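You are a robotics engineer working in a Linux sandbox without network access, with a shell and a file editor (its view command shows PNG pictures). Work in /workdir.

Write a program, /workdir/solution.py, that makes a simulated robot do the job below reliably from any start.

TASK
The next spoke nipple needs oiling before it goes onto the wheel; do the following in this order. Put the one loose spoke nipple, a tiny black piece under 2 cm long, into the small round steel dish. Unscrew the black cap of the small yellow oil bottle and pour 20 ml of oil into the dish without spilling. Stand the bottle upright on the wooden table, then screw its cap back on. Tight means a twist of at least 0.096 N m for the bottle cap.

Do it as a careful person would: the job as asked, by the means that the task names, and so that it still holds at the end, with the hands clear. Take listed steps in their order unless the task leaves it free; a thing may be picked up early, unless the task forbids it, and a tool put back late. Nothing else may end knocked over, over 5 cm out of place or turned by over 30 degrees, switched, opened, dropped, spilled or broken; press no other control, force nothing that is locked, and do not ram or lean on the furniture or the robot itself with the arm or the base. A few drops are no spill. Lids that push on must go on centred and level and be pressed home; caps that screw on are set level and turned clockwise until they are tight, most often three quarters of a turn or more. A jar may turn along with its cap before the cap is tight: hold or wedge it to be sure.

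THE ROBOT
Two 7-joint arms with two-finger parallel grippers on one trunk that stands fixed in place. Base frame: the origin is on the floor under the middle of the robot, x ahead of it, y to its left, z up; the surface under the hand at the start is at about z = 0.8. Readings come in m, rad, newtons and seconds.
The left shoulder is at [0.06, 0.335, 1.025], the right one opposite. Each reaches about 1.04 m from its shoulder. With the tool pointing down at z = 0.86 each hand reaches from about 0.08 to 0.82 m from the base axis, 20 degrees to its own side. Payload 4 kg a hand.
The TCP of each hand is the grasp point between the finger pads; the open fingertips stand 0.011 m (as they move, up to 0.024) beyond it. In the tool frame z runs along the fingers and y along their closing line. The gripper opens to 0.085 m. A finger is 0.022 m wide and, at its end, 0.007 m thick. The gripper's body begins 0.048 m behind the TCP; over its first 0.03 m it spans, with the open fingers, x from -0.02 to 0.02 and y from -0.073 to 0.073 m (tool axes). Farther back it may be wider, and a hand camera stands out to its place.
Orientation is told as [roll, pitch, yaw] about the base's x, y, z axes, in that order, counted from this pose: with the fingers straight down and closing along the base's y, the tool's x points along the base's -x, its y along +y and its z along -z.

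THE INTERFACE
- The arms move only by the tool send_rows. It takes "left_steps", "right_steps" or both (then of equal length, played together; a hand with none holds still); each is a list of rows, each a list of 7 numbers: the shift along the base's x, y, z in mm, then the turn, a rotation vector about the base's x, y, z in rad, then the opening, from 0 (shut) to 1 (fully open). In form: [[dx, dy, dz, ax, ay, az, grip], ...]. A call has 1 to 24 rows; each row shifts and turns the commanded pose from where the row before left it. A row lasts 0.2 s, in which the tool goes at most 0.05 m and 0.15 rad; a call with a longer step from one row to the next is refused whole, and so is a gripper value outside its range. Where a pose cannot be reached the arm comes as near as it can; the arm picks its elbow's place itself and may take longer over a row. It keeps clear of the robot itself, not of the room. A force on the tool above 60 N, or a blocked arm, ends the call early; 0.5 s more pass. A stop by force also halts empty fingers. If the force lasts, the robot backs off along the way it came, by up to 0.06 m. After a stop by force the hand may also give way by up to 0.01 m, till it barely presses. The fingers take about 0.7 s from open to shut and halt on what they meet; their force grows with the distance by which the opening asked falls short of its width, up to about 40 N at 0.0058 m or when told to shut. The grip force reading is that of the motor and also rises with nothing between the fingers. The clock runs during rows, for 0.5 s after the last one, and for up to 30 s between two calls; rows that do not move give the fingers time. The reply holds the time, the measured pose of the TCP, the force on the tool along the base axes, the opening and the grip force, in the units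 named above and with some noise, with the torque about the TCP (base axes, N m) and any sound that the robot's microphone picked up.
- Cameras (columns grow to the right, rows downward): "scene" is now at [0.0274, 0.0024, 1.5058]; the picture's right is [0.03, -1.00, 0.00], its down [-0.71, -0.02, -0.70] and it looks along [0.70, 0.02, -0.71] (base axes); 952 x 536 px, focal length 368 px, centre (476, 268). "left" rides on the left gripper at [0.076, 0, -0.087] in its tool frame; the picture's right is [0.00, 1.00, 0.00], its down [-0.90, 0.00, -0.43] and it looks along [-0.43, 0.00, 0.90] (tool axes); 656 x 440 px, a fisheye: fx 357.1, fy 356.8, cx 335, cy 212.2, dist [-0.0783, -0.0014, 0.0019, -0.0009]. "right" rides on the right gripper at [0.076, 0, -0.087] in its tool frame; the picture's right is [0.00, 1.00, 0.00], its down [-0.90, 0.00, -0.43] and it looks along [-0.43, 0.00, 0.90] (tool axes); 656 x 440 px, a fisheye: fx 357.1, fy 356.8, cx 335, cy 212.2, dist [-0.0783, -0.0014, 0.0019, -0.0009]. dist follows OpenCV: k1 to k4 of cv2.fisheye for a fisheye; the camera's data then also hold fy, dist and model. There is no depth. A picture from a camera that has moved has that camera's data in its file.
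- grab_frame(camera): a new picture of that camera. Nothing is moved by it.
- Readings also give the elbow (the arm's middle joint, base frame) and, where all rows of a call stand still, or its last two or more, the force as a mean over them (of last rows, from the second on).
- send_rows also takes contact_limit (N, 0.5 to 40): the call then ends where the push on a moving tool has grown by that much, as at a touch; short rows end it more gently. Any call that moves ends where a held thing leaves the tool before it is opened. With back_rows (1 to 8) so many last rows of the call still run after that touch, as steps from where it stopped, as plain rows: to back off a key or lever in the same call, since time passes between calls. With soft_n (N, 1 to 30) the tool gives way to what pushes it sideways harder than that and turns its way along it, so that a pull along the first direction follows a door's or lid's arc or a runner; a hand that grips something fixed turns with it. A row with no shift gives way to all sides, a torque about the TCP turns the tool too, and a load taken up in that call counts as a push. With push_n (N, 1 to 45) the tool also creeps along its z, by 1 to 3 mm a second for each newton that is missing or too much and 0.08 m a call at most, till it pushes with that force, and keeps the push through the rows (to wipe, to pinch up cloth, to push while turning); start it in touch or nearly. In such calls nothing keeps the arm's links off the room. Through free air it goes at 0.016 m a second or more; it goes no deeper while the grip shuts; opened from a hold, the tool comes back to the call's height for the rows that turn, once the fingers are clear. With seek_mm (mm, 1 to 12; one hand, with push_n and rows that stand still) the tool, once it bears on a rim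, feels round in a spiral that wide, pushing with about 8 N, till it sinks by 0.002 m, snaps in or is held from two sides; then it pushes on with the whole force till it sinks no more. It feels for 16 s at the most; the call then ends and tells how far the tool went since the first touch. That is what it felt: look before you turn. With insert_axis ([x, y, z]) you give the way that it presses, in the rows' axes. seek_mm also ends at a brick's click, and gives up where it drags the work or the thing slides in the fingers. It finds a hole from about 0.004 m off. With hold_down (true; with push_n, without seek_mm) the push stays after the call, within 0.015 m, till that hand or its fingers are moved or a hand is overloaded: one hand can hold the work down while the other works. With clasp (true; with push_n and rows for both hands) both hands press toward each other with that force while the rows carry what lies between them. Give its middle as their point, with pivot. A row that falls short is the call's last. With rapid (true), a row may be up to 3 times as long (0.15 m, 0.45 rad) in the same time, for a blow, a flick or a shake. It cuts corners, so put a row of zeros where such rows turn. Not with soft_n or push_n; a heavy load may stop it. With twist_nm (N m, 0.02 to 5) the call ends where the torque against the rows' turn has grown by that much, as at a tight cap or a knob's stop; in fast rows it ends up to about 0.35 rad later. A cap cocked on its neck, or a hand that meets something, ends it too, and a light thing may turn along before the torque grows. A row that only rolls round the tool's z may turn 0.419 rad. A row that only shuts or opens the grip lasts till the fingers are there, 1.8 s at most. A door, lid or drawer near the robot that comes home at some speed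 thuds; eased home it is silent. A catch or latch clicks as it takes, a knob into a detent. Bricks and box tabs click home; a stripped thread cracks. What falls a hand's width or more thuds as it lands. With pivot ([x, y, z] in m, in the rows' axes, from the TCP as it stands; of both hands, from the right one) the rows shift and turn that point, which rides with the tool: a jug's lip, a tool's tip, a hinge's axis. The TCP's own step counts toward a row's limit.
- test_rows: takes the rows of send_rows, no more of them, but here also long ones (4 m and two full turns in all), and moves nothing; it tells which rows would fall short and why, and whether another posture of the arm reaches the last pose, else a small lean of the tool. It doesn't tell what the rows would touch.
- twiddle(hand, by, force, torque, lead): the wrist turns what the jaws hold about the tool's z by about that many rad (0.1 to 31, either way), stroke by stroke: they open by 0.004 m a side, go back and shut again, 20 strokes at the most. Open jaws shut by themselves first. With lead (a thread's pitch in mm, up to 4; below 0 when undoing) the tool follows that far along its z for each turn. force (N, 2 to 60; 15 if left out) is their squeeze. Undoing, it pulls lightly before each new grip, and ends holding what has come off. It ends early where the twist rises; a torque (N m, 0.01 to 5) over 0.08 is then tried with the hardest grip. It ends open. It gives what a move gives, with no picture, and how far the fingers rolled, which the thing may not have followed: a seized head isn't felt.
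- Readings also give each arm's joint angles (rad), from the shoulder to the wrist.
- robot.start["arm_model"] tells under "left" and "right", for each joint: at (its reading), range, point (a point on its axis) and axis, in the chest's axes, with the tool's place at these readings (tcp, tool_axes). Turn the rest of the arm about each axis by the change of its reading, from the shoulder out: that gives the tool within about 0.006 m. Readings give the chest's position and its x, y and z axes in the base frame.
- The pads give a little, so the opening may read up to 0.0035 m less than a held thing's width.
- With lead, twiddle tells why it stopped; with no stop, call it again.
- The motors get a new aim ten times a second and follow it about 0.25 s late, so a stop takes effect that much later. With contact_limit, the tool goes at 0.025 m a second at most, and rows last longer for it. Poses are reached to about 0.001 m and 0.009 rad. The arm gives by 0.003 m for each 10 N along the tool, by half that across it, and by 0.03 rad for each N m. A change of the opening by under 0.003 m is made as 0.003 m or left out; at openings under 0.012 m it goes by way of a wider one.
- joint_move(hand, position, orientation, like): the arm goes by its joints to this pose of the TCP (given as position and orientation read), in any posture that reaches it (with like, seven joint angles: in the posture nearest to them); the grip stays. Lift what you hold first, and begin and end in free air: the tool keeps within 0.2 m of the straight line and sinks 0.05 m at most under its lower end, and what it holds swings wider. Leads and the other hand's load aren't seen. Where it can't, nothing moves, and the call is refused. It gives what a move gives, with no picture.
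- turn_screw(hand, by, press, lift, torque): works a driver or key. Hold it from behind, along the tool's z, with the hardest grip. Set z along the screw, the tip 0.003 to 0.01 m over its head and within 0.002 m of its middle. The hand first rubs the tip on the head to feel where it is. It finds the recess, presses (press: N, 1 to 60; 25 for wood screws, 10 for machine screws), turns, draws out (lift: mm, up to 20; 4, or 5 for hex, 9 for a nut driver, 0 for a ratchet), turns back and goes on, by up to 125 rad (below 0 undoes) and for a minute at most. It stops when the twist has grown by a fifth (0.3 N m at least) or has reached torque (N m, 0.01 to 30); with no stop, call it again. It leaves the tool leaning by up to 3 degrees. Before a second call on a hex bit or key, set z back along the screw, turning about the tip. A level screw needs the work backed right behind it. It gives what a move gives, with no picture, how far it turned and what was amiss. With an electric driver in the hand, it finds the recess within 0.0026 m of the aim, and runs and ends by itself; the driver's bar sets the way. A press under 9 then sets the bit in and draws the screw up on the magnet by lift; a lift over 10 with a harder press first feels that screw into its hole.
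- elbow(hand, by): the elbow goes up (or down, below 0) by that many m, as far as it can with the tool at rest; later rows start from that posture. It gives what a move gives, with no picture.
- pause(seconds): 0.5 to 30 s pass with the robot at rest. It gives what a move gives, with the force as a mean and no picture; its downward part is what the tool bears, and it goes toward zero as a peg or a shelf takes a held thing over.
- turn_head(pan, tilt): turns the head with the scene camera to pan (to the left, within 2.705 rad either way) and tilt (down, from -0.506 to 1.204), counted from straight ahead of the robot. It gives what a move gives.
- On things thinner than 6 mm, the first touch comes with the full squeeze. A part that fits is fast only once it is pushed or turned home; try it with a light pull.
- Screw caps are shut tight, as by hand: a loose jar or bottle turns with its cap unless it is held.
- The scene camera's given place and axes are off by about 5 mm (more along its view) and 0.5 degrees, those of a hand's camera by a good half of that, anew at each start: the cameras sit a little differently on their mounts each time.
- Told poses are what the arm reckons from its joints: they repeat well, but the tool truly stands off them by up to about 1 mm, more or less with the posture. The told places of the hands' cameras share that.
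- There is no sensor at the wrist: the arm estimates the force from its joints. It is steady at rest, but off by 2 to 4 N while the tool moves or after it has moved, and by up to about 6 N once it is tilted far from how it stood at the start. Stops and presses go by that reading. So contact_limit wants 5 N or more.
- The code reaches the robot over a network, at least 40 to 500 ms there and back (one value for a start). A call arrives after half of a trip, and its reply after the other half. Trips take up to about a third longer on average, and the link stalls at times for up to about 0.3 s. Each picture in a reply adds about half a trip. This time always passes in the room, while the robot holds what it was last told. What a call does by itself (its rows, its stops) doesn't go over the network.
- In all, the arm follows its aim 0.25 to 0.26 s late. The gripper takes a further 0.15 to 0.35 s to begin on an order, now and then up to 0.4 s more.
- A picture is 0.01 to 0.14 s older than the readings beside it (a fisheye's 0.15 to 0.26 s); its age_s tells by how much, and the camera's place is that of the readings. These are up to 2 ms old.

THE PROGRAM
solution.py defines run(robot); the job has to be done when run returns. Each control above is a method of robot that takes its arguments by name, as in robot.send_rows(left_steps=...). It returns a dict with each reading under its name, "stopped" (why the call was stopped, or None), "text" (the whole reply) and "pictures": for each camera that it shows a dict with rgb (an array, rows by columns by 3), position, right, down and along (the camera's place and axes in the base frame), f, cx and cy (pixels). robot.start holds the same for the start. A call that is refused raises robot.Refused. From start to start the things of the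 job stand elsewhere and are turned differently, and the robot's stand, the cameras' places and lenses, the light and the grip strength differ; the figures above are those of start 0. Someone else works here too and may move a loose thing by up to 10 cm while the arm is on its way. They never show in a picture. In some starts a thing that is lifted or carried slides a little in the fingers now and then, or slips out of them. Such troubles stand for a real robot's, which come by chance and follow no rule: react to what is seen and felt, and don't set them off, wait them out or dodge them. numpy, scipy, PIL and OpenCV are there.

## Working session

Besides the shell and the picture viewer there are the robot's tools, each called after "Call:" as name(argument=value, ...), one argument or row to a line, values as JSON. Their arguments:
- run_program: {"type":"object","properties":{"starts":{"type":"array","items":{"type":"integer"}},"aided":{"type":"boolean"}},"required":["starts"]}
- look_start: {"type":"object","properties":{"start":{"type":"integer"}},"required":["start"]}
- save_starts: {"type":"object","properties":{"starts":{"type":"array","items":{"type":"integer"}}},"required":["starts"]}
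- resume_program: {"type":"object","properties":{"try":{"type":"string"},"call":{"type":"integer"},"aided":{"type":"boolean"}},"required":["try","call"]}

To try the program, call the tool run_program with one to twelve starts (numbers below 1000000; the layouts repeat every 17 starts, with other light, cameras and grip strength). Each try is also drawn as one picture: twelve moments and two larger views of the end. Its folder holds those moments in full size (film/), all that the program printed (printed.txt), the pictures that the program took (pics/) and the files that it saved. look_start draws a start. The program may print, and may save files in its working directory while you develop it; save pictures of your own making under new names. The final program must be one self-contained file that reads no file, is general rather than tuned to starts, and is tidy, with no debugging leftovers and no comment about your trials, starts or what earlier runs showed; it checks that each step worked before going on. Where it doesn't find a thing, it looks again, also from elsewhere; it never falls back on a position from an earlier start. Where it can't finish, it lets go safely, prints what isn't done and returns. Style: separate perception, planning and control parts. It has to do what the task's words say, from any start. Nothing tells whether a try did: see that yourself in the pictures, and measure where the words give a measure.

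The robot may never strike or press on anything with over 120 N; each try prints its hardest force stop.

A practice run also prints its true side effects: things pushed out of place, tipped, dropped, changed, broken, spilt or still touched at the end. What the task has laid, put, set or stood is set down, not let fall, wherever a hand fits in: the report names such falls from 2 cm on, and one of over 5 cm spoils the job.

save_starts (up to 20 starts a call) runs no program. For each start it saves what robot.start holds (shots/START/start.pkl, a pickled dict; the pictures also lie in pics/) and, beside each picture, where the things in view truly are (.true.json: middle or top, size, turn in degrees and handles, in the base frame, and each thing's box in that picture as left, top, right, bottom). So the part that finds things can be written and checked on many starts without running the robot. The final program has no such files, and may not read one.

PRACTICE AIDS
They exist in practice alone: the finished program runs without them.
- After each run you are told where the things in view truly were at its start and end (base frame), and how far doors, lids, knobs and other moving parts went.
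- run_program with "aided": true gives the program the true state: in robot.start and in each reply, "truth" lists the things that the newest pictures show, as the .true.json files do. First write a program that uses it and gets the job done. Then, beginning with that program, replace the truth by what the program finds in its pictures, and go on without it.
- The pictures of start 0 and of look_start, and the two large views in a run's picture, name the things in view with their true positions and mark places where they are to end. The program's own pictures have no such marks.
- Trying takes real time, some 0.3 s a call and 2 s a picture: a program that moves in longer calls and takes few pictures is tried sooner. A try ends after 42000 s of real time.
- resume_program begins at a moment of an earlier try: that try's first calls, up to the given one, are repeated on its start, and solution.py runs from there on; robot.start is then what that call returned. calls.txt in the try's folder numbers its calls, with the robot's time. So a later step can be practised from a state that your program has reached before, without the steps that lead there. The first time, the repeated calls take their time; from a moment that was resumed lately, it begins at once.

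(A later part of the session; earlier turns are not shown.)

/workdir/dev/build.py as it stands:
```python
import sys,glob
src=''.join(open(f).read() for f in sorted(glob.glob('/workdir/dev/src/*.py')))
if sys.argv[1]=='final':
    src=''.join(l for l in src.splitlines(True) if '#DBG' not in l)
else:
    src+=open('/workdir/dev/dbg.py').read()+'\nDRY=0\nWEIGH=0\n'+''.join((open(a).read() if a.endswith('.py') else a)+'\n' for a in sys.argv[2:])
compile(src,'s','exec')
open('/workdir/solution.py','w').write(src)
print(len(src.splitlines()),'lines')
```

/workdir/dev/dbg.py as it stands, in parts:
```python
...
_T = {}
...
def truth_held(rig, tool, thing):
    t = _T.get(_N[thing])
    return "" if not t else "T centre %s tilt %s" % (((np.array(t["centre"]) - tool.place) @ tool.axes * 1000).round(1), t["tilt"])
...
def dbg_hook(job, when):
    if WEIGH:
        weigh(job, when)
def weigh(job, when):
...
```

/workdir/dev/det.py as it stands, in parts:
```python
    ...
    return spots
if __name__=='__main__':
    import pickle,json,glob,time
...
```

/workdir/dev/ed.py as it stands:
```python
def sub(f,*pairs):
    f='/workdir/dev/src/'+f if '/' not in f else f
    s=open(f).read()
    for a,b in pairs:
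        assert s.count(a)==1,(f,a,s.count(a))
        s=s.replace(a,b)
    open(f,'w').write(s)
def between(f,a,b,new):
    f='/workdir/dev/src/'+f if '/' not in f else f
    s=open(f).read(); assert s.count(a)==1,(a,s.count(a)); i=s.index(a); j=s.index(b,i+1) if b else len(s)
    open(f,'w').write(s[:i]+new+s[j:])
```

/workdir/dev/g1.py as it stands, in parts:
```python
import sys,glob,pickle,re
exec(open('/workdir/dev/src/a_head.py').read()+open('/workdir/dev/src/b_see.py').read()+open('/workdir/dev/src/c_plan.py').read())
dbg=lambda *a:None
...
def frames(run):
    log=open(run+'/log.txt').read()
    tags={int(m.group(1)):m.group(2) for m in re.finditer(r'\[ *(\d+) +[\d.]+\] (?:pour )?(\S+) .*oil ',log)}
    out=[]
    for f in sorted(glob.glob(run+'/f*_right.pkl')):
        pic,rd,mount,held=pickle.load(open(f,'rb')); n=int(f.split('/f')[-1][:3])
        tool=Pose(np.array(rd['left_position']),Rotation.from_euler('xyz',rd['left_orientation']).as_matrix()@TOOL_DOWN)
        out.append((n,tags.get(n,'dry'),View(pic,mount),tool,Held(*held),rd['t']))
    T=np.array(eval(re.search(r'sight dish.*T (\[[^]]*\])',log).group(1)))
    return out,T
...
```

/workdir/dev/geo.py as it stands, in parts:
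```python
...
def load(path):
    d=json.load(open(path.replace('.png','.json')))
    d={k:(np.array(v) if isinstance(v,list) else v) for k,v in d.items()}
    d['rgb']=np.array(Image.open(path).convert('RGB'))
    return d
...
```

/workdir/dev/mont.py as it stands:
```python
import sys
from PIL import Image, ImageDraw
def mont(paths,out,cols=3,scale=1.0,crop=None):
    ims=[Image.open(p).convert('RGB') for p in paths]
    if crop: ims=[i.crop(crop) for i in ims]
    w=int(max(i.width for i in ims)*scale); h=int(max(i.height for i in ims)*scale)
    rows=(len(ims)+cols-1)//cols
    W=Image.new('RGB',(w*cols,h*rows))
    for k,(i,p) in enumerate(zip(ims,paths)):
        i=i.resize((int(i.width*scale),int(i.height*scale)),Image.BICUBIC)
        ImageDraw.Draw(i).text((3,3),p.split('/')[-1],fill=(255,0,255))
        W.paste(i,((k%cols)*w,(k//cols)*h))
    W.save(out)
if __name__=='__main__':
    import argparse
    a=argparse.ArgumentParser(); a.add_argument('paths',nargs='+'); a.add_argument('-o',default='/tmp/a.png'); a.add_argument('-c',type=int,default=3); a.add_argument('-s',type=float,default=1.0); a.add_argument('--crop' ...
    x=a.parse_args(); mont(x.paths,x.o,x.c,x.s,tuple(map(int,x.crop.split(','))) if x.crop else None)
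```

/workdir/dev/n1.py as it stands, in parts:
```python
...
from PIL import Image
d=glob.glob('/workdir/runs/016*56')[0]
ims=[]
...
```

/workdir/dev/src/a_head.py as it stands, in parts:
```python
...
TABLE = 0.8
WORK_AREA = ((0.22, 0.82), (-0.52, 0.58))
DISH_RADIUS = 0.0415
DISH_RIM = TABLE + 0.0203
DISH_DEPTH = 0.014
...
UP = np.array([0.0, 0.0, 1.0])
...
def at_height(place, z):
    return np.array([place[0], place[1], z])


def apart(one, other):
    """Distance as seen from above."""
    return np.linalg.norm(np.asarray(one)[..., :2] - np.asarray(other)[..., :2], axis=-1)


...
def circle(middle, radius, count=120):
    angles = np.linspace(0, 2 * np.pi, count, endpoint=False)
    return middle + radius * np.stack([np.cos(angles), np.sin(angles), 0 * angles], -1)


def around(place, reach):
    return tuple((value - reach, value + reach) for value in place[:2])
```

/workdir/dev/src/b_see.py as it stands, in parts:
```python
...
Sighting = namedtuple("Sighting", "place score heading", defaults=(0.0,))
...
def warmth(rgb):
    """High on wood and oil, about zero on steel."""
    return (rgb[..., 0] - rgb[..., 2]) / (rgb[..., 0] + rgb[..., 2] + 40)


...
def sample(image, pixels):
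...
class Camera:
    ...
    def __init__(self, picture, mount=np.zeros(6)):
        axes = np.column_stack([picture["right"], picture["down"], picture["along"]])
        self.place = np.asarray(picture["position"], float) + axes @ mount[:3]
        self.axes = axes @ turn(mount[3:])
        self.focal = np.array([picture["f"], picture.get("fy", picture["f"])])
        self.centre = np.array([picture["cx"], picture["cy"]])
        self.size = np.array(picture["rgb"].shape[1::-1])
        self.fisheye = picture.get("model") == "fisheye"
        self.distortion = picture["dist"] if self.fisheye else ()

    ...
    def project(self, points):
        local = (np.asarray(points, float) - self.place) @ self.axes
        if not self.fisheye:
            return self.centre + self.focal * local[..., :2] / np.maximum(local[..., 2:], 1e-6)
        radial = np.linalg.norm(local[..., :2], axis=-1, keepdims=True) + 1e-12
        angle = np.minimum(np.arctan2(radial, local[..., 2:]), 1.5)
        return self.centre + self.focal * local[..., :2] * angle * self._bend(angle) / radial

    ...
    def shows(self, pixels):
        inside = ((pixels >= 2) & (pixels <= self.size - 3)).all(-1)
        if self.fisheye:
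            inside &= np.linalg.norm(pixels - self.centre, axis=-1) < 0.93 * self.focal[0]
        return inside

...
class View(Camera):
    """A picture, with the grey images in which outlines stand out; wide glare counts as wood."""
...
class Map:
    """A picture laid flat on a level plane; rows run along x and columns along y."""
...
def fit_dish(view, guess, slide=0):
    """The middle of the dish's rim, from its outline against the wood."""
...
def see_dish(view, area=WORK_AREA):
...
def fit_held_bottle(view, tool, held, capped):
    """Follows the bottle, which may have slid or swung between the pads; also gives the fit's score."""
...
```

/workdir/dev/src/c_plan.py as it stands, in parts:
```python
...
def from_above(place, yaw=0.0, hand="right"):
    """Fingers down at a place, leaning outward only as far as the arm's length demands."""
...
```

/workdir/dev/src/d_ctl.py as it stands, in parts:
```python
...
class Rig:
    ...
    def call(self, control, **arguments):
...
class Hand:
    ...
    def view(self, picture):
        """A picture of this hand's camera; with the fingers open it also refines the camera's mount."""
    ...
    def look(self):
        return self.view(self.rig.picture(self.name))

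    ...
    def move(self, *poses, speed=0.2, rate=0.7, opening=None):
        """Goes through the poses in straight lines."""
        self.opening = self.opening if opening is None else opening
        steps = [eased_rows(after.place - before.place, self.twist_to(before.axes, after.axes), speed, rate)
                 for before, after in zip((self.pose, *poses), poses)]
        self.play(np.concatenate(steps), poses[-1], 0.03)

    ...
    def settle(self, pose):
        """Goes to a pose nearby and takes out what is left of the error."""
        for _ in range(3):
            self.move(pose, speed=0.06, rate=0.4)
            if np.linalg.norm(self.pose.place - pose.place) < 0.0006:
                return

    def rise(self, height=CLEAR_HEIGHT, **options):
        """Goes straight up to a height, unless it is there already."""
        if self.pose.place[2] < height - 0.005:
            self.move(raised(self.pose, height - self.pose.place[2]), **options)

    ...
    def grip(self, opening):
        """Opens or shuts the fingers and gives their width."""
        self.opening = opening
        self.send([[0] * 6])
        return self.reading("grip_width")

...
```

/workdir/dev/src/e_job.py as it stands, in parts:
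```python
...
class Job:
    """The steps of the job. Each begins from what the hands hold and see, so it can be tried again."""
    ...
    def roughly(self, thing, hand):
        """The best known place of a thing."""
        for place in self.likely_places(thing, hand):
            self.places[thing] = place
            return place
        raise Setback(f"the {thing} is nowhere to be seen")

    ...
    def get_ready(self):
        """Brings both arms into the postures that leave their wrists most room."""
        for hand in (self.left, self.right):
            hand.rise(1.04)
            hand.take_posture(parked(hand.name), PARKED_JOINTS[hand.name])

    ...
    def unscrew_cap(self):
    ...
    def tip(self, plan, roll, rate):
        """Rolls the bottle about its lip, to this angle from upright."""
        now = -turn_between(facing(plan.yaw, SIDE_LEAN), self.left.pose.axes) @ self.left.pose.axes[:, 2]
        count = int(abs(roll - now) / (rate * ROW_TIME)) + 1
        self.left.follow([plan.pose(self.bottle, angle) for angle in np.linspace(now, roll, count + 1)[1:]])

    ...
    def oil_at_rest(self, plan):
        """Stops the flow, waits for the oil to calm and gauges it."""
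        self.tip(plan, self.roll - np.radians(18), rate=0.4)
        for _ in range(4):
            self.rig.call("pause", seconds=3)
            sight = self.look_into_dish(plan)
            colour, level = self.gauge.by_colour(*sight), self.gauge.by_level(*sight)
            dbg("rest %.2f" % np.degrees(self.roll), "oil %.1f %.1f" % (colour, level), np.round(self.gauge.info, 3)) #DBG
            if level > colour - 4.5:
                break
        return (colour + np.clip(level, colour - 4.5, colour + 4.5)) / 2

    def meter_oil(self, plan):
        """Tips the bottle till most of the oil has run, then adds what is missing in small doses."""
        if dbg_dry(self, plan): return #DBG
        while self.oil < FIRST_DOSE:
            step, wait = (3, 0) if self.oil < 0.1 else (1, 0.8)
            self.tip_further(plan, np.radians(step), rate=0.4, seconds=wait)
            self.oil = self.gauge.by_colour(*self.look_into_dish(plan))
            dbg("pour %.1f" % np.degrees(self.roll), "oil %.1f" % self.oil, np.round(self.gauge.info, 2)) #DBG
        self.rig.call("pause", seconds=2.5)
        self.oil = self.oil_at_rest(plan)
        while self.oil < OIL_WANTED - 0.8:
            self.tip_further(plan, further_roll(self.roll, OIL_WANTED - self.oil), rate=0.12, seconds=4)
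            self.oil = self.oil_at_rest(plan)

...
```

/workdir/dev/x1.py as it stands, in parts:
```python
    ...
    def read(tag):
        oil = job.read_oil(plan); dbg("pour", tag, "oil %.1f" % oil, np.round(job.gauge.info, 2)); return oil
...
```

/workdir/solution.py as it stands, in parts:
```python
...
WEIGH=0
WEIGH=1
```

```bash
cd /workdir/runs; python3 ../dev/chk.py 017; cut -c1-230 017_start56/log.txt | sed -n 6,90p
```

```text
017_start51 | cap z 24.8 24.8 | bot -41,15 -39,15 -40,15 | sunk 10 | tw -7.2 4.8 0.0 | proud -0.0 | oil 99:15.5/18.0 100:16.7/18.4 101:18.0/19.6 102:18.5/20.0 | n 14 | reach 0 | SETBACK the dish is nowhere to be seen
017_start54 | cap z 26.9 25.6 | bot -40,15 -39,15 -40,16 | sunk 8 | tw -7.3 9.9 0.0 | proud 0.1 | oil 98:15.8/18.4 99:16.1/18.4 100:17.3/19.2 101:18.5/20.0 | n 5 | reach 0
017_start56 | cap z  | bot  | sunk  | tw  | proud  | n 21 | reach 4 | SETBACK the right hand fell short of its place | SETBACK the right hand fell short of its place | SETBACK the dish is nowhere to be seen
017_start59 | bottle MOVED 583 | cap z  | bot  | sunk  | tw  | proud  | n 9 | reach 0 | SETBACK the right hand was stopped in row 8 (right hand): the held thing left the tool; the commanded pose is now the measured one | SETBACK the bottle is nowhere to be seen | SETBACK the bottle is nowhere to be seen
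017_start60 | cap z 25.3 26.2 | bot -41,16 -41,16 -44,17 | sunk 11 | tw -6.8 4.8 0.0 | proud -0.1 | oil 97:16.7/17.2 98:17.8/18.4 99:18.0/18.4 100:19.0/19.2 100:19.3/19.6 | n 5 | reach 0
017_start62 | cap z 27.0 27.4 | bot -41,15 -41,16 -42,16 | sunk 11 | tw -7.2 4.6 0.0 | proud -0.1 | oil 100:16.1/18.0 101:16.9/18.8 102:17.8/18.8 103:18.2/19.2 104:19.6/20.5 | n 5 | reach 0
[  2   6.6] STEP put_nipple_in_dish
[  4  10.3] mount right [-0.5439  1.1694  2.9812 -0.0186  1.2156 -0.506 ] 1.0000
[  4  10.3] sight nipple <0.5563 -0.2211 0.8030 s0.97> <0.6900 -0.0722 0.8030 s0.15> T [0.557, -0.221, 0.803] tilt 83 z [0.797, 0.808]
[  6  12.8] confirm nipple <0.5567 -0.2210 0.8030 s0.97> <0.5775 -0.2464 0.8030 s0.13> T [0.557, -0.221, 0.803] tilt 83 z [0.797, 0.808]
[  8  14.8] confirm nipple <0.5559 -0.2207 0.8030 s0.78> <0.6026 -0.2024 0.8030 s0.21> T [0.557, -0.221, 0.803] tilt 83 z [0.797, 0.808]
[ 10  19.0] send_rows right [ 0.5561 -0.2205  0.8237] w 0.0243 q7 2.6650 stopped in row 6 (right hand): TOUCH
[ 15  26.0] sight dish <0.4694 -0.0650 0.8203 s0.05> T [0.407, -0.072, 0.811] tilt 0 z [0.8, 0.821]
[ 16  26.0] mount left [-1.1927  1.0068 -0.9113 -0.2893  0.3013  1.4328] 0.7900
[ 20  29.7] sight dish  T [0.407, -0.072, 0.811] tilt 0 z [0.8, 0.821]
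[ 26  37.9] sight dish  T [0.407, -0.072, 0.811] tilt 0 z [0.8, 0.821]
[ 32  45.9] sight dish <0.5012 -0.0744 0.8203 s0.10> T [0.407, -0.072, 0.811] tilt 0 z [0.8, 0.821]
[ 33  50.8] send_rows right [0.6792 0.2788 0.8844] w 0.0064 q7 2.3700 right hand out of reach, approached as far as the arm can: row 16 (row 16: joint 4 at its end (1 is at the shoulder); short by 0.007 m and 0.0 rad)
[ 34  51.8] send_rows right [0.6802 0.2808 0.8839] w 0.0064 q7 2.3700 right hand out of reach, approached as far as the arm can: row 1 (row 1: joint 4 at its end (1 is at the shoulder); short by 0.007 m and 0.0 rad)
[ 34  51.8] SETBACK the right hand fell short of its place
[ 34  51.8] STEP put_nipple_in_dish
[ 36  56.0] sight dish <0.4705 -0.0685 0.8203 s0.07> T [0.407, -0.072, 0.811] tilt 0 z [0.8, 0.821]
[ 41  59.6] sight dish <0.4995 -0.0732 0.8203 s0.10> T [0.407, -0.072, 0.811] tilt 0 z [0.8, 0.821]
[ 43  62.3] sight dish <0.6320 -0.1293 0.8203 s0.13> T [0.407, -0.072, 0.811] tilt 0 z [0.8, 0.821]
[ 49  70.6] sight dish  T [0.407, -0.072, 0.811] tilt 0 z [0.8, 0.821]
[ 50  76.4] send_rows right [0.6943 0.3328 0.8845] w 0.0064 q7 2.3400 right hand out of reach, approached as far as the arm can: row 18 (row 18: joint 4 at its end (1 is at the shoulder); short by 0.022 m and 0.017 rad)
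[ 50  76.4] SETBACK the right hand fell short of its place
[ 50  76.4] STEP put_nipple_in_dish
[ 52  81.0] sight dish <0.4707 -0.0667 0.8203 s0.06> T [0.407, -0.072, 0.811] tilt 0 z [0.8, 0.821]
[ 53  81.0] mount left [-1.319   1.0009 -0.8934 -0.2004  0.2063  1.5415] 0.8000
[ 57  84.8] sight dish <0.5016 -0.0742 0.8203 s0.11> T [0.407, -0.072, 0.811] tilt 0 z [0.8, 0.821]
[ 63  93.1] sight dish <0.4985 -0.0738 0.8203 s0.10> T [0.407, -0.072, 0.811] tilt 0 z [0.8, 0.821]
[ 69 101.2] sight dish <0.4997 -0.0741 0.8203 s0.11> T [0.407, -0.072, 0.811] tilt 0 z [0.8, 0.821]
[ 75 109.5] sight dish <0.5009 -0.0725 0.8203 s0.11> T [0.407, -0.072, 0.811] tilt 0 z [0.8, 0.821]
[ 81 119.8] sight dish <0.4992 -0.0714 0.8203 s0.12> T [0.407, -0.072, 0.811] tilt 0 z [0.8, 0.821]
[ 81 119.8] SETBACK the dish is nowhere to be seen
[ 81 119.8] STEP put_nipple_in_dish
[ 83 121.6] sight dish <0.4708 -0.0729 0.8203 s0.06> T [0.407, -0.072, 0.811] tilt 0 z [0.8, 0.821]
[ 88 125.1] sight dish <0.4992 -0.0732 0.8203 s0.12> T [0.407, -0.072, 0.811] tilt 0 z [0.8, 0.821]
[ 94 133.4] sight dish  T [0.407, -0.072, 0.811] tilt 0 z [0.8, 0.821]
[ 95 138.7] send_rows right [0.6912 0.3326 0.8858] w 0.0061 q7 2.3270 right hand out of reach, approached as far as the arm can: row 18 (row 18: joint 4 at its end (1 is at the shoulder); short by 0.025 m and 0.035 rad)
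[ 95 138.7] SETBACK the right hand fell short of its place
[ 95 138.7] STEP put_nipple_in_dish
[ 97 143.2] sight dish <0.4713 -0.0677 0.8203 s0.06> T [0.407, -0.072, 0.811] tilt 0 z [0.8, 0.821]
[102 146.8] sight dish <0.4994 -0.0717 0.8203 s0.08> T [0.407, -0.072, 0.811] tilt 0 z [0.8, 0.821]
[104 149.6] sight dish <0.6315 -0.1313 0.8203 s0.13> T [0.407, -0.072, 0.811] tilt 0 z [0.8, 0.821]
[106 153.6] send_rows right [ 0.4577 -0.1954  1.0529] w 0.0000 q7 2.6020 heard: thud | stopped in row 7 (right hand): the held thing left the tool; the commanded pose is now the measured one
[106 153.6] SETBACK the right hand was stopped in row 7 (right hand): the held thing left the tool; the commanded pose is now the measured one
[106 153.6] STEP clear_hands
[110 160.3] top view
[113 166.2] neck <0.5204 0.2605 0.7997 s0.99> left says [0.5195 0.2601 0.8   ] T [0.521, 0.261, 0.846] tilt 0 z [0.8, 0.893]
[120 185.2] send_rows right [ 0.5303 -0.7942  0.9859] w 0.0176 q7 2.6840 stopped in row 11 (right hand): TOUCH
[124 191.2] weighed after [ 0.5303 -0.7942  0.9859]
```

```bash
cd /workdir/runs; grep -n -B8 -A6 SETBACK 017_start51/log.txt | cut -c1-200; echo; grep -B6 -A2 -m1 SETBACK 017_start59/log.txt | cut -c1-200
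```

```text
9-[  8  13.2] confirm nipple <0.5567 -0.1717 0.8030 s0.90> <0.6034 -0.1560 0.8030 s0.30> T [0.557, -0.171, 0.803] tilt 83 z [0.797, 0.808]
10-[ 11  17.6] send_rows right [ 0.5568 -0.1713  0.8244] w 0.0236 q7 2.5780 stopped in row 6 (right hand): TOUCH
11-[ 16  23.2] sight dish <0.7139 -0.1690 0.8203 s0.11> T [0.655, -0.176, 0.811] tilt 0 z [0.8, 0.821]
12-[ 21  25.7] sight dish <0.7109 -0.1663 0.8203 s0.12> T [0.655, -0.176, 0.811] tilt 0 z [0.8, 0.821]
13-[ 27  34.0] sight dish <0.7158 -0.1672 0.8203 s0.09> T [0.655, -0.176, 0.811] tilt 0 z [0.8, 0.821]
14-[ 33  43.3] sight dish <0.7079 -0.1623 0.8203 s0.11> T [0.655, -0.176, 0.811] tilt 0 z [0.8, 0.821]
15-[ 39  50.2] sight dish <0.7069 -0.1633 0.8203 s0.05> T [0.655, -0.176, 0.811] tilt 0 z [0.8, 0.821]
16-[ 45  59.2] sight dish <0.7111 -0.1620 0.8203 s0.06> T [0.655, -0.176, 0.811] tilt 0 z [0.8, 0.821]
17:[ 45  59.2] SETBACK the dish is nowhere to be seen
18-[ 45  59.2] STEP put_nipple_in_dish
19-[ 47  60.5] sight dish <0.7194 -0.1677 0.8203 s0.06> T [0.655, -0.176, 0.811] tilt 0 z [0.8, 0.821]
20-[ 52  62.9] sight dish <0.7140 -0.1708 0.8203 s0.07> T [0.655, -0.176, 0.811] tilt 0 z [0.8, 0.821]
21-[ 58  71.1] sight dish <0.7152 -0.1700 0.8203 s0.07> T [0.655, -0.176, 0.811] tilt 0 z [0.8, 0.821]
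22-[ 64  80.2] sight dish <0.6537 -0.1772 0.8199 s0.71> T [0.655, -0.176, 0.811] tilt 0 z [0.8, 0.821]
23-[ 66  82.0] follow dish <0.6542 -0.1769 0.8202 s0.84>

[ 36  58.6] seated 0.0972
[ 36  58.6] spot [0.3441 0.1198 0.8   ]
[ 39  65.7] neck <0.3433 0.1202 0.7999 s0.91> left says [0.3441 0.1198 0.7995] T [0.344, 0.121, 0.846] tilt 0 z [0.8, 0.893]
[ 46  84.4] send_rows right [ 0.4803 -0.695   0.9846] w 0.0176 q7 2.7000 stopped in row 11 (right hand): TOUCH
[ 50  91.0] weighed before [ 0.4803 -0.695   0.9846]
[ 54 100.0] send_rows right [ 0.481  -0.5505  1.0199] w 0.0000 q7 2.4450 stopped in row 8 (right hand): the held thing left the tool; the commanded pose is now the measured one
[ 54 100.0] SETBACK the right hand was stopped in row 8 (right hand): the held thing left the tool; the commanded pose is now the measured one
[ 54 100.0] STEP unscrew_cap
[ 55 102.4] send_rows right [ 0.4193 -0.3296  1.0797] w 0.0000 q7 2.6110 heard: thud
```

```bash
cd /workdir/dev; ls ../runs/017_start56/pics | head -20 | grep png; ls ../runs/017_start51/pics | grep png | head -8; python3 mont.py ../runs/017_start56/pics/$(ls ../runs/017_start56/pics | grep right.png | sed -n 5p) ../runs/017_start51/pics/$(ls ../runs/017_start51/pics | grep right.png | sed -n 5p) -s 1 -c 2
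```

```text
000_left.png
000_right.png
000_scene.png
005_right.png
008_right.png
010_right.png
019_right.png
020_left.png
021_right.png
022_scene.png
000_left.png
000_right.png
000_scene.png
005_right.png
008_right.png
010_right.png
020_right.png
021_left.png
```

View /tmp/a.png

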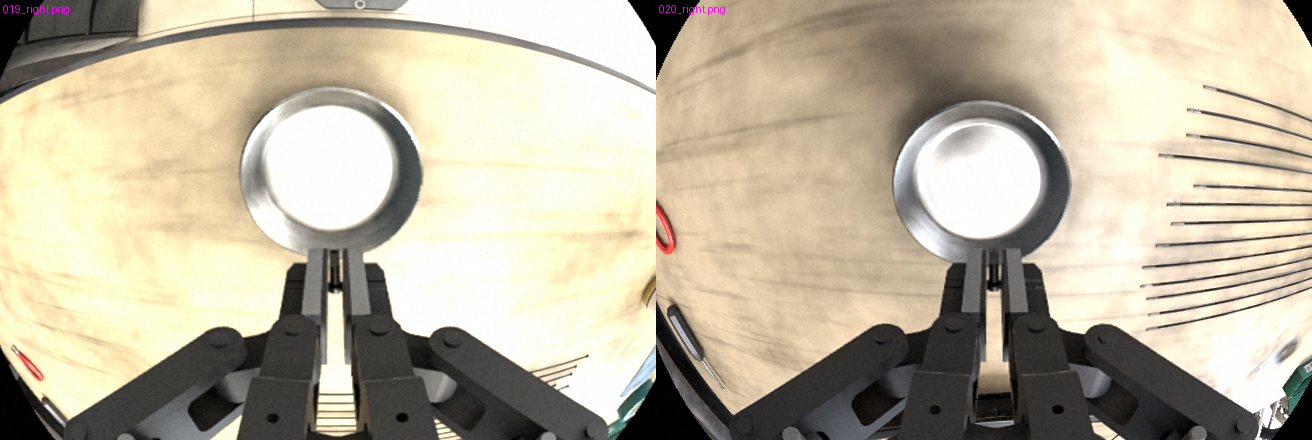

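```bash
cd /workdir/dev; cat > tset.py <<'E'
import sys,glob,re,json,os
exec(open('/workdir/dev/src/a_head.py').read()+open('/workdir/dev/src/b_see.py').read())
import geo
dbg=lambda *a:None
np.set_printoptions(precision=3,suppress=True,linewidth=200)
def items(pat=('015*','016*','017*')):
    for p in pat:
        for r in sorted(glob.glob('/workdir/runs/'+p)):
            if r.endswith('59'): continue
            log=open(r+'/log.txt').read()
            m=re.search(r'sight dish.*T (\[[^]]*\])',log)
            if not m: continue
            T=np.array(eval(m.group(1)))
            mo=re.findall(r'mount right \[([^]]*)\]',log)
            mount=np.array(mo[-1].split(),float)/1000
            for f in sorted(glob.glob(r+'/pics/*_right.png')):
                j=json.load(open(f[:-3]+'json'))
                if apart(j['position'],T)<0.16 and j['position'][2]>0.955: yield f,T,mount
if __name__=='__main__':
    out=[]
    L=list(items()); print(len(L))
    for f,T,mount in L[::int(sys.argv[1])]:
        v=View(geo.load(f),mount)
        if not v.shows(v.project(circle(at_height(T,DISH_RIM),DISH_RADIUS))).all(): continue
        S=see_dish(v,around(T+[0.02,0.02,0],0.16))
        good=[s for s in S if apart(s.place,T)<0.006]; bad=[s for s in S if apart(s.place,T)>=0.006]
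        out.append((good[0].score if good else 0,bad[0].score if bad else 0,apart(good[0].place,T) if good else 0,f[14:]))
    a=np.array([o[:3] for o in out]); print(len(a),np.percentile(a[:,0],[0,5,25,50]),np.percentile(a[:,1],[50,95,100]),np.percentile(a[:,2],[50,95,100])*1000)
    print(' '.join('%s:%.2f'%(o[3].replace('/pics','').replace('_right.png','').replace('_start',':'),o[0]) for o in out if o[0]<0.5))
E
time python3 tset.py 1
```

```text
356
323 [0.    0.    0.65  0.767] [0.05  0.166 0.306] [1.538 2.624 3.388]
015:32/000:0.00 015:41/129:0.00 015:41/131:0.00 016:51/020:0.00 016:54/020:0.00 016:56/061:0.00 017:51/020:0.00 017:51/022:0.00 017:51/025:0.00 017:51/032:0.00 017:51/039:0.00 017:51/046:0.00 017:51/053:0.00 017:51/055:0.00 017:51/058:0.00 017:51/061:0.00 017:51/068:0.00 017:51/179:0.00 017:51/183:0.00 017:51/185:0.00 017:51/195:0.00 017:56/019:0.00 017:56/021:0.00 017:56/024:0.00 017:56/031:0.00 017:56/038:0.00 017:56/044:0.00 017:56/046:0.00 017:56/049:0.00 017:56/058:0.00 017:56/062:0.00 017:56/065:0.00 017:56/068:0.00 017:56/075:0.00 017:56/082:0.00 017:56/089:0.00 017:56/096:0.00 017:56/098:0.00 017:56/101:0.00 017:56/104:0.00 017:56/110:0.00 017:56/114:0.00 017:56/116:0.00 017:56/119:0.00 017:62/126:0.00 017:62/128:0.00 017:62/135:0.00 017:62/138:0.00 017:62/141:0.00 017:62/148:0.00 017:62/151:0.00
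real	0m24.889s
user	0m24.543s
sys	0m0.183s
```

```bash
cd /workdir/dev; python3 - <<'E'
from ed import *
between('b_see.py','def see_dish(','class Round','''def see_dish(view, area=WORK_AREA):
    """Sightings of a ring of grey wall, as wide as the dish, with wood outside and a bright floor inside."""
    flat = Map(view, DISH_RIM - 0.003, 0.002, area)
    steel = ndimage.uniform_filter(np.clip(1.4 - 1.6 * flat.warmth / flat.wood, 0, 1), 2)
    steel[~flat.seen] = 0.5
    response = 0.0
    for way in circle(np.zeros(3), 1 / flat.step, 24)[:, :2]:
        inside, outside = (ndimage.shift(steel, -radius * way, order=0, cval=0.5) for radius in (0.036, 0.049))
        response = response + np.clip(2 * (inside - outside), 0, 1) / 24
    response = ndimage.gaussian_filter(response, 1)
    sightings = []
    for _ in range(4):
        peak = np.unravel_index(response.argmax(), response.shape)
        if response[peak] < 0.25:
            break
        fit = fit_dish(view, flat.points[peak], slide=6)
        wall = sample(view.rgb, view.project(circle(fit.place - 0.003 * UP, DISH_RADIUS - 0.005)))
        floor = sample(view.rgb, view.project(circle(fit.place - DISH_DEPTH * UP, 0.018)))
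        grey = abs(np.median(warmth(wall)) - 0.2 * flat.wood) < 0.13
        if grey and np.median(floor[:, :2]) > 0.3 * np.median(flat.light[flat.seen]):
            sightings.append(Sighting(fit.place, fit.score * min(response[peak] / 0.5, 1)))
        response[apart(flat.points, flat.points[peak]) < 0.05] = 0
    return sorted(sightings, key=lambda s: -s.score)


''')
E
(python3 tset.py 1 &  python3 tdet.py | cut -d'|' -f1,3 | paste - - ; wait)
```

```text
356
323 [0.    0.633 0.729 0.817] [0.141 0.211 0.35 ] [1.769 2.648 3.413]
017:51/185:0.00 017:51/191:0.00
 0 q 0.82 1.00 | d 75/ 0 73/ 0 63/18 OK 	 1 q 0.95 1.00 | d 98/22 75/20 86/31 OK 
 2 q 0.80 1.00 | d 82/25 69/24 84/24 OK 	 3 q 0.84 0.93 | d 58/17 71/26 75/19 OK 
 4 q 0.85 1.00 | d 87/26 72/ 0 74/ 0 OK 	 5 q 0.90 1.00 | d 80/25 71/29 80/31 OK 
 6 q 0.90 1.00 | d 86/24 65/ 0 71/27 OK 	 7 q 0.92 1.00 | d 65/20 74/10 86/25 OK 
 8 q 0.92 0.94 | d 68/27 66/ 0 93/ 0 OK 	 9 q 0.90 1.00 | d 77/17 83/21 82/29 OK 
10 q 0.92 1.00 | d 85/11 69/11 93/30 OK 	11 q 0.96 1.00 | d 81/21 99/14 82/ 0 OK 
12 q 0.82 1.00 | d 82/20 80/30 84/25 OK 	13 q 0.72 1.00 | d 95/20 72/27 77/24 OK 
14 q 0.74 0.94 | d 81/24 75/15 77/36 OK 	15 q 0.94 1.00 | d 73/20 58/36 76/14 OK 
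16 q 0.76 1.00 | d 82/24 80/25 82/ 0 OK 	17 q 0.89 0.92 | d 75/22 82/28 79/45 OK 
18 q 0.94 1.00 | d 87/25 64/30 92/17 OK 	19 q 0.93 1.00 | d 95/24 64/ 0 78/30 OK 
20 q 0.81 1.00 | d 75/21 76/26 78/24 OK 	21 q 0.96 1.00 | d 77/23 82/23 57/28 OK 
22 q 0.96 1.00 | d 84/23 87/19 81/26 OK 	23 q 0.82 1.00 | d 87/22 93/14 59/33 OK 
24 q 0.95 1.00 | d 79/15 88/33 96/28 OK 	25 q 0.79 1.00 | d 65/24 85/ 0 100/ 0 OK 
26 q 0.94 1.00 | d 86/ 0 88/23 81/36 OK 	27 q 0.95 1.00 | d 85/21 70/33 87/27 OK 
28 q 0.85 0.95 | d 97/21 50/35 87/25 OK 	29 q 0.96 0.95 | d 80/16 85/ 0 85/20 OK 
30 q 0.75 1.00 | d 73/12 84/16  0/84 OK 	31 q 0.70 0.89 | d 78/24 64/26 100/20 OK 
32 q 1.00 1.00 | d 81/27 72/10 77/17 OK 	33 q 0.93 1.00 | d 84/24 92/23 85/ 0 OK 
34 q 0.94 1.00 | d 64/27 77/ 0 84/33 OK 	35 q 0.95 1.00 | d 96/27 70/19 92/35 OK 
36 q 0.91 1.00 | d 81/22 75/ 0 80/22 OK 	41 q 0.87 1.00 | d 82/ 0 83/33 87/28 OK 
n [1.9 3.5 8.9]	d [2.5 4.1 7.2]
b [1.9 3.6 8.1]	
```

```bash
cd /workdir; python3 dev/mont.py runs/017_start{51,54,60,62}/weight_{before,after}.png -s 0.65 -c 8 --crop 270,40,500,220; cp /tmp/a.png /tmp/b.png; python3 dev/mont.py runs/017_start51/pics/{185,191}_right.png -s 0.9 -c 2; python3 - <<'E'
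from PIL import Image
a,b=Image.open('/tmp/a.png'),Image.open('/tmp/b.png')
o=Image.new('RGB',(max(a.width,b.width),a.height+b.height)); o.paste(b,(0,0)); o.paste(a,(0,b.height)); o.save('/tmp/a.png')
E
grep -E "pour |rest " runs/017_start51/log.txt | tail -16 | cut -c1-100
```

```text
[144 239.6] pour 74.0 oil 0.0 [0. 0.]
[146 240.8] pour 77.0 oil 0.0 [0. 0.]
[148 242.0] pour 80.0 oil 0.0 [0. 0.]
[150 243.2] pour 83.0 oil 0.0 [0. 0.]
[152 244.4] pour 86.0 oil 0.0 [0. 0.]
[154 245.6] pour 89.0 oil 0.0 [0. 0.]
[156 246.7] pour 92.0 oil 0.0 [0.01 0.  ]
[158 247.9] pour 95.0 oil 0.6 [0.21 0.01]
[161 250.6] pour 96.0 oil 4.5 [0.92 0.35]
[164 253.2] pour 97.0 oil 6.6 [0.98 0.42]
[167 255.9] pour 98.0 oil 9.6 [0.98 0.52]
[170 258.6] pour 99.0 oil 11.8 [0.99 0.59]
[174 267.2] rest 99.00 oil 15.5 18.0 [  0.994   0.716   6.    110.   ]
[179 281.0] rest 100.34 oil 16.7 18.4 [  0.992   0.757   5.9   121.   ]
[184 294.6] rest 101.47 oil 18.0 19.6 [  0.994   0.801   5.6   117.   ]
[189 308.2] rest 102.09 oil 18.5 20.0 [  0.995   0.819   5.5   112.   ]
```

View /tmp/a.png

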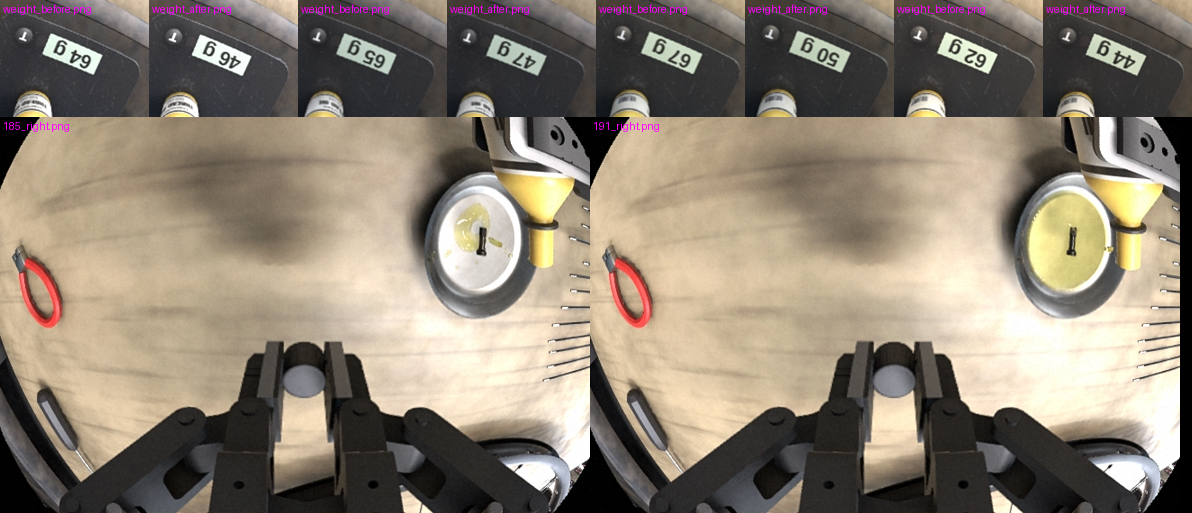

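```bash
cd /workdir/dev; python3 - <<'E'
from ed import *
sub('e_job.py',("OIL_WANTED - 0.8","OIL_WANTED - 0.35"))
E
cat > x2.py <<'E'
def run(robot):
    job = Job(robot); job.get_ready()
    job.roughly("dish", job.right); job.roughly("bottle", job.left)
    job.unscrew_cap(); r = job.right
    for k, (h, v) in enumerate([(0.075, 0.05), (0.16, 0.05), (0.16, 0.2), (0.18, 0.2), (0.10, 0.2), (0.16, 0.1), (0.16, 0.2)]):
        r.rise(); r.move(from_above(np.array([0.50, -0.12, TABLE + h])))
        rows = [[0, -v * 200, 0, 0, 0, 0, 0.0 if i < 1 else 0.27] for i in range(6)]
        r.opening = 0.27
        job.rig.call("send_rows", right_steps=rows); job.rig.call("pause", seconds=2)
        r.move(from_above(np.array([0.50, -0.25, 1.0])), opening=1.0); r.look()
        t = _T["bottle cap"]; print(h, v, t["centre"], t["tilt"], t["foot_top_z"])
        c = np.array(t["centre"])
        r.move(from_above(at_height(c, TABLE + 0.07)), opening=0.5); r.look()
        if t["tilt"] > 10:
            break
        r.settle(from_above(at_height(c, TABLE + 0.0255))); r.grip(0.0)
E
python3 build.py dev x2.py
```

```text
1469 lines
```

Call:
run_program(
  starts=[40,57,47],
  aided=true,
)

```text
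start 40: the program ran to its end; ended at 219 s after 102 calls; force stops 0; side effects: spoke oil is still touched; picture: runs/018_start40/film.png
truly, at the start (base frame, m): nipple dish middle [0.4, 0.081, 0.811], turned -90.0 degrees; oil bottle middle [0.507, 0.158, 0.846], turned -105.0 degrees; lacing table top [0.64, 0.07, 0.8], turned -90.0 degrees; bottle cap middle [0.507, 0.158, 0.888], turned -105.0 degrees; spoke middle [0.562, 0.134, 0.802], turned 4.0 degrees; spoke middle [0.589, 0.118, 0.802], turned 4.0 degrees; spoke middle [0.548, 0.144, 0.802], turned 176.0 degrees; spoke middle [0.576, 0.135, 0.802], turned 177.0 degrees; spoke middle [0.617, 0.129, 0.802], turned 4.0 degrees; spoke middle [0.604, 0.147, 0.802], turned 5.0 degrees; spoke middle [0.631, 0.136, 0.802], turned 177.0 degrees; spoke middle [0.645, 0.128, 0.802], turned 177.0 degrees; spoke middle [0.66, 0.122, 0.802], turned 178.0 degrees; spoke middle [0.674, 0.124, 0.802], turned 178.0 degrees; spoke middle [0.686, 0.133, 0.802], turned 178.0 degrees; spoke middle [0.701, 0.139, 0.802], turned 5.0 degrees
truly, at the end (base frame, m): 
truly, parts that move: kitchen scale tare button slides from 0 (shut) to 2 (open) mm: -0 at the start, -0 to -0 on the way, -0 at the end
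0.075 0.05 [0.5, -0.145, 0.808] 0 [0.8, 0.816]
0.16 0.05 [0.501, -0.12, 0.939] 1 [0.931, 0.947]
0.16 0.2 [0.501, -0.12, 0.939] 1 [0.931, 0.947]
0.18 0.2 [0.501, -0.12, 0.939] 1 [0.931, 0.947]
0.1 0.2 [0.501, -0.12, 0.939] 1 [0.931, 0.947]
0.16 0.1 [0.501, -0.12, 0.939] 1 [0.931, 0.947]
0.16 0.2 [0.501, -0.12, 0.939] 1 [0.931, 0.947]

start 57: the program ran to its end; ended at 86 s after 36 calls; force stops 0; side effects: spoke oil is still touched; picture: runs/018_start57/film.png
truly, at the start (base frame, m): nipple dish middle [0.4, 0.081, 0.811], turned -90.0 degrees; oil bottle middle [0.507, 0.158, 0.846], turned -105.0 degrees; lacing table top [0.64, 0.07, 0.8], turned -90.0 degrees; bottle cap middle [0.507, 0.158, 0.888], turned -105.0 degrees; spoke middle [0.548, 0.144, 0.802], turned 176.0 degrees; spoke middle [0.562, 0.134, 0.802], turned 4.0 degrees; spoke middle [0.576, 0.135, 0.802], turned 177.0 degrees; spoke middle [0.604, 0.147, 0.802], turned 5.0 degrees; spoke middle [0.589, 0.118, 0.802], turned 4.0 degrees; spoke middle [0.617, 0.129, 0.802], turned 4.0 degrees; spoke middle [0.631, 0.136, 0.802], turned 177.0 degrees; spoke middle [0.645, 0.128, 0.802], turned 177.0 degrees; spoke middle [0.66, 0.122, 0.802], turned 178.0 degrees; spoke middle [0.674, 0.124, 0.802], turned 178.0 degrees; spoke middle [0.686, 0.133, 0.802], turned 178.0 degrees; shop rag middle [0.625, 0.552, 0.801], its own corners [[0.521, 0.594, 0.801], [0.522, 0.594, 0.803], [0.721, 0.603, 0.802], [0.72, 0.605, 0.801]], 52% lying open
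truly, at the end (base frame, m): spoke nipple middle [0.507, -0.121, 0.803], turned -91.0 degrees; nipple dish middle [0.4, 0.081, 0.811], turned -90.0 degrees; oil bottle middle [0.51, 0.0, 0.847], turned -104.0 degrees; lacing table top [0.64, 0.07, 0.8], turned -90.0 degrees; bottle cap middle [0.522, -0.137, 0.809], turned -27.0 degrees; spoke middle [0.589, 0.118, 0.802], turned 4.0 degrees; spoke middle [0.562, 0.134, 0.802], turned 4.0 degrees; spoke middle [0.548, 0.144, 0.802], turned 176.0 degrees; spoke middle [0.576, 0.135, 0.802], turned 177.0 degrees; spoke middle [0.617, 0.129, 0.802], turned 4.0 degrees; spoke middle [0.604, 0.147, 0.802], turned 5.0 degrees; spoke middle [0.631, 0.136, 0.802], turned 177.0 degrees; spoke middle [0.645, 0.128, 0.802], turned 177.0 degrees; spoke middle [0.66, 0.122, 0.802], turned 178.0 degrees; spoke middle [0.674, 0.124, 0.802], turned 178.0 degrees; spoke middle [0.686, 0.133, 0.802], turned 178.0 degrees
truly, parts that move: kitchen scale tare button slides from 0 (shut) to 2 (open) mm: -0 at the start, -0 to -0 on the way, -0 at the end
0.075 0.05 [0.522, -0.137, 0.809] 90 [0.797, 0.821]

start 47: the program ran to its end; ended at 104 s after 37 calls; force stops 0; side effects: spoke oil is still touched; picture: runs/018_start47/film.png
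truly, at the start (base frame, m): spoke nipple middle [0.507, -0.121, 0.803], turned -91.0 degrees; nipple dish middle [0.407, 0.104, 0.811], turned 100.0 degrees; oil bottle middle [0.366, 0.286, 0.846], turned 70.0 degrees; lacing table top [0.64, 0.07, 0.8], turned -90.0 degrees; bottle cap middle [0.366, 0.286, 0.888], turned 70.0 degrees; spoke middle [0.548, 0.144, 0.802], turned 176.0 degrees; spoke middle [0.562, 0.134, 0.802], turned 4.0 degrees; spoke middle [0.576, 0.135, 0.802], turned 177.0 degrees; spoke middle [0.589, 0.118, 0.802], turned 4.0 degrees; shop rag middle [0.625, 0.552, 0.801], its own corners [[0.521, 0.594, 0.801], [0.522, 0.594, 0.803], [0.721, 0.603, 0.802], [0.72, 0.605, 0.801]], 52% lying open; spoke middle [0.604, 0.147, 0.802], turned 5.0 degrees; spoke middle [0.617, 0.129, 0.802], turned 4.0 degrees; spoke middle [0.631, 0.136, 0.802], turned 177.0 degrees; spoke middle [0.645, 0.128, 0.802], turned 177.0 degrees; spoke middle [0.66, 0.122, 0.802], turned 178.0 degrees; spoke middle [0.674, 0.124, 0.802], turned 178.0 degrees
truly, at the end (base frame, m): spoke nipple middle [0.507, -0.121, 0.803], turned -91.0 degrees; nipple dish middle [0.407, 0.104, 0.811], turned 100.0 degrees; oil bottle middle [0.331, 0.21, 0.847], turned 67.0 degrees; lacing table top [0.64, 0.07, 0.8], turned -90.0 degrees; bottle cap middle [0.475, -0.093, 0.809], turned 11.0 degrees; spoke middle [0.548, 0.144, 0.802], turned 176.0 degrees; spoke middle [0.562, 0.134, 0.802], turned 4.0 degrees; spoke middle [0.589, 0.118, 0.802], turned 4.0 degrees; spoke middle [0.576, 0.135, 0.802], turned 177.0 degrees; spoke middle [0.617, 0.129, 0.802], turned 4.0 degrees; spoke middle [0.604, 0.147, 0.802], turned 5.0 degrees; spoke middle [0.631, 0.136, 0.802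], turned 177.0 degrees; spoke middle [0.645, 0.128, 0.802], turned 177.0 degrees; spoke middle [0.66, 0.122, 0.802], turned 178.0 degrees; spoke middle [0.674, 0.124, 0.802], turned 178.0 degrees; spoke middle [0.686, 0.133, 0.802], turned 178.0 degrees
truly, parts that move: kitchen scale tare button slides from 0 (shut) to 2 (open) mm: -0 at the start, -0 to -0 on the way, -0 at the end
0.075 0.05 [0.475, -0.093, 0.809] 90 [0.799, 0.819]
```

```bash
cd /workdir/runs; python3 ../dev/mont.py $(ls 018_start57/pics/*right.png | tail -2) $(ls 018_start47/pics/*right.png | tail -2) $(ls 018_start40/pics/*right.png | sed -n '4,5p') -s 0.66 -c 3; grep -E "heard" 018_start40/log.txt | cut -c1-150
```

```text
[ 41 108.0] send_rows right [ 0.5004 -0.1801  0.9598] w 0.0224 q7 2.7860 heard: thud
[ 51 126.5] send_rows right [ 0.5005 -0.3602  0.9604] w 0.0228 q7 3.0630 heard: thud
```

View /tmp/a.png

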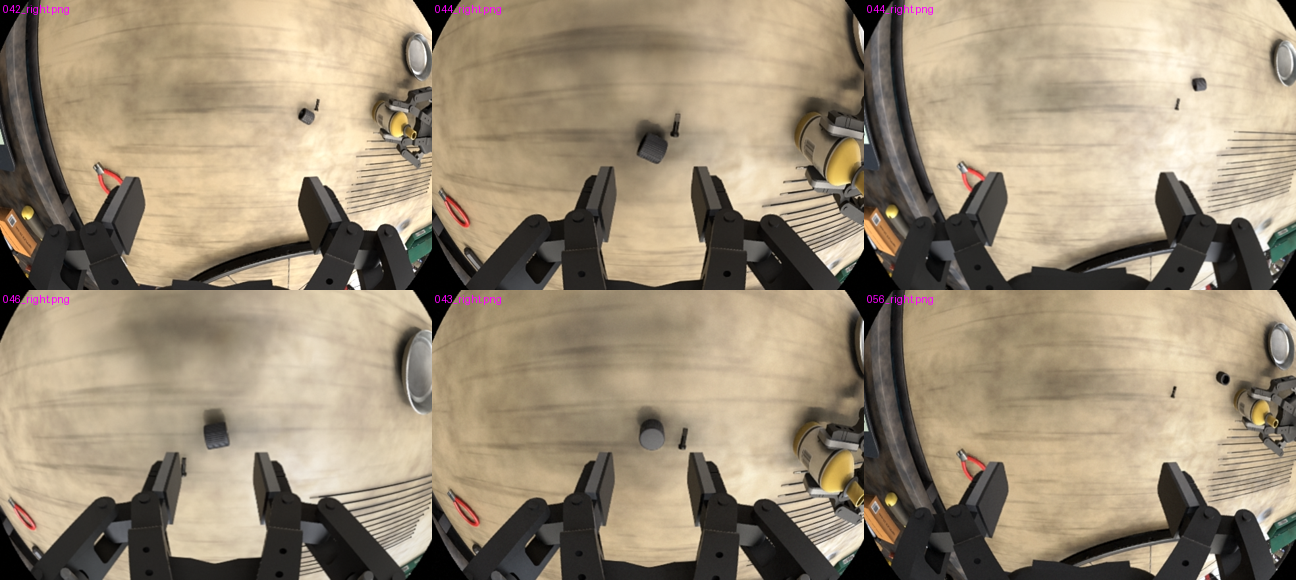

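```bash
cd /workdir/dev; python3 - <<'E'
from ed import *
sub('/workdir/dev/dbg.py',("    if WEIGH:\n","    if WEIGH == 1:\n"))
sub('e_job.py',("""        self.tip(plan, self.roll - np.radians(18), rate=0.4)
""","""        self.tip(plan, self.roll - np.radians(18), rate=0.4)
        dbg_held(self) #DBG
"""))
open('/workdir/dev/dbg.py','a').write('''def dbg_held(job):
    held, score = fit_held_bottle(job.left.look(), job.left.pose, job.bottle, False)
    dbg("tilted bottle", held.foot * 1000, held.axis, round(score, 2), truth_held(job.rig, job.left.pose, "bottle"))
''')
E
python3 build.py dev WEIGH=2
```

```text
1457 lines
```

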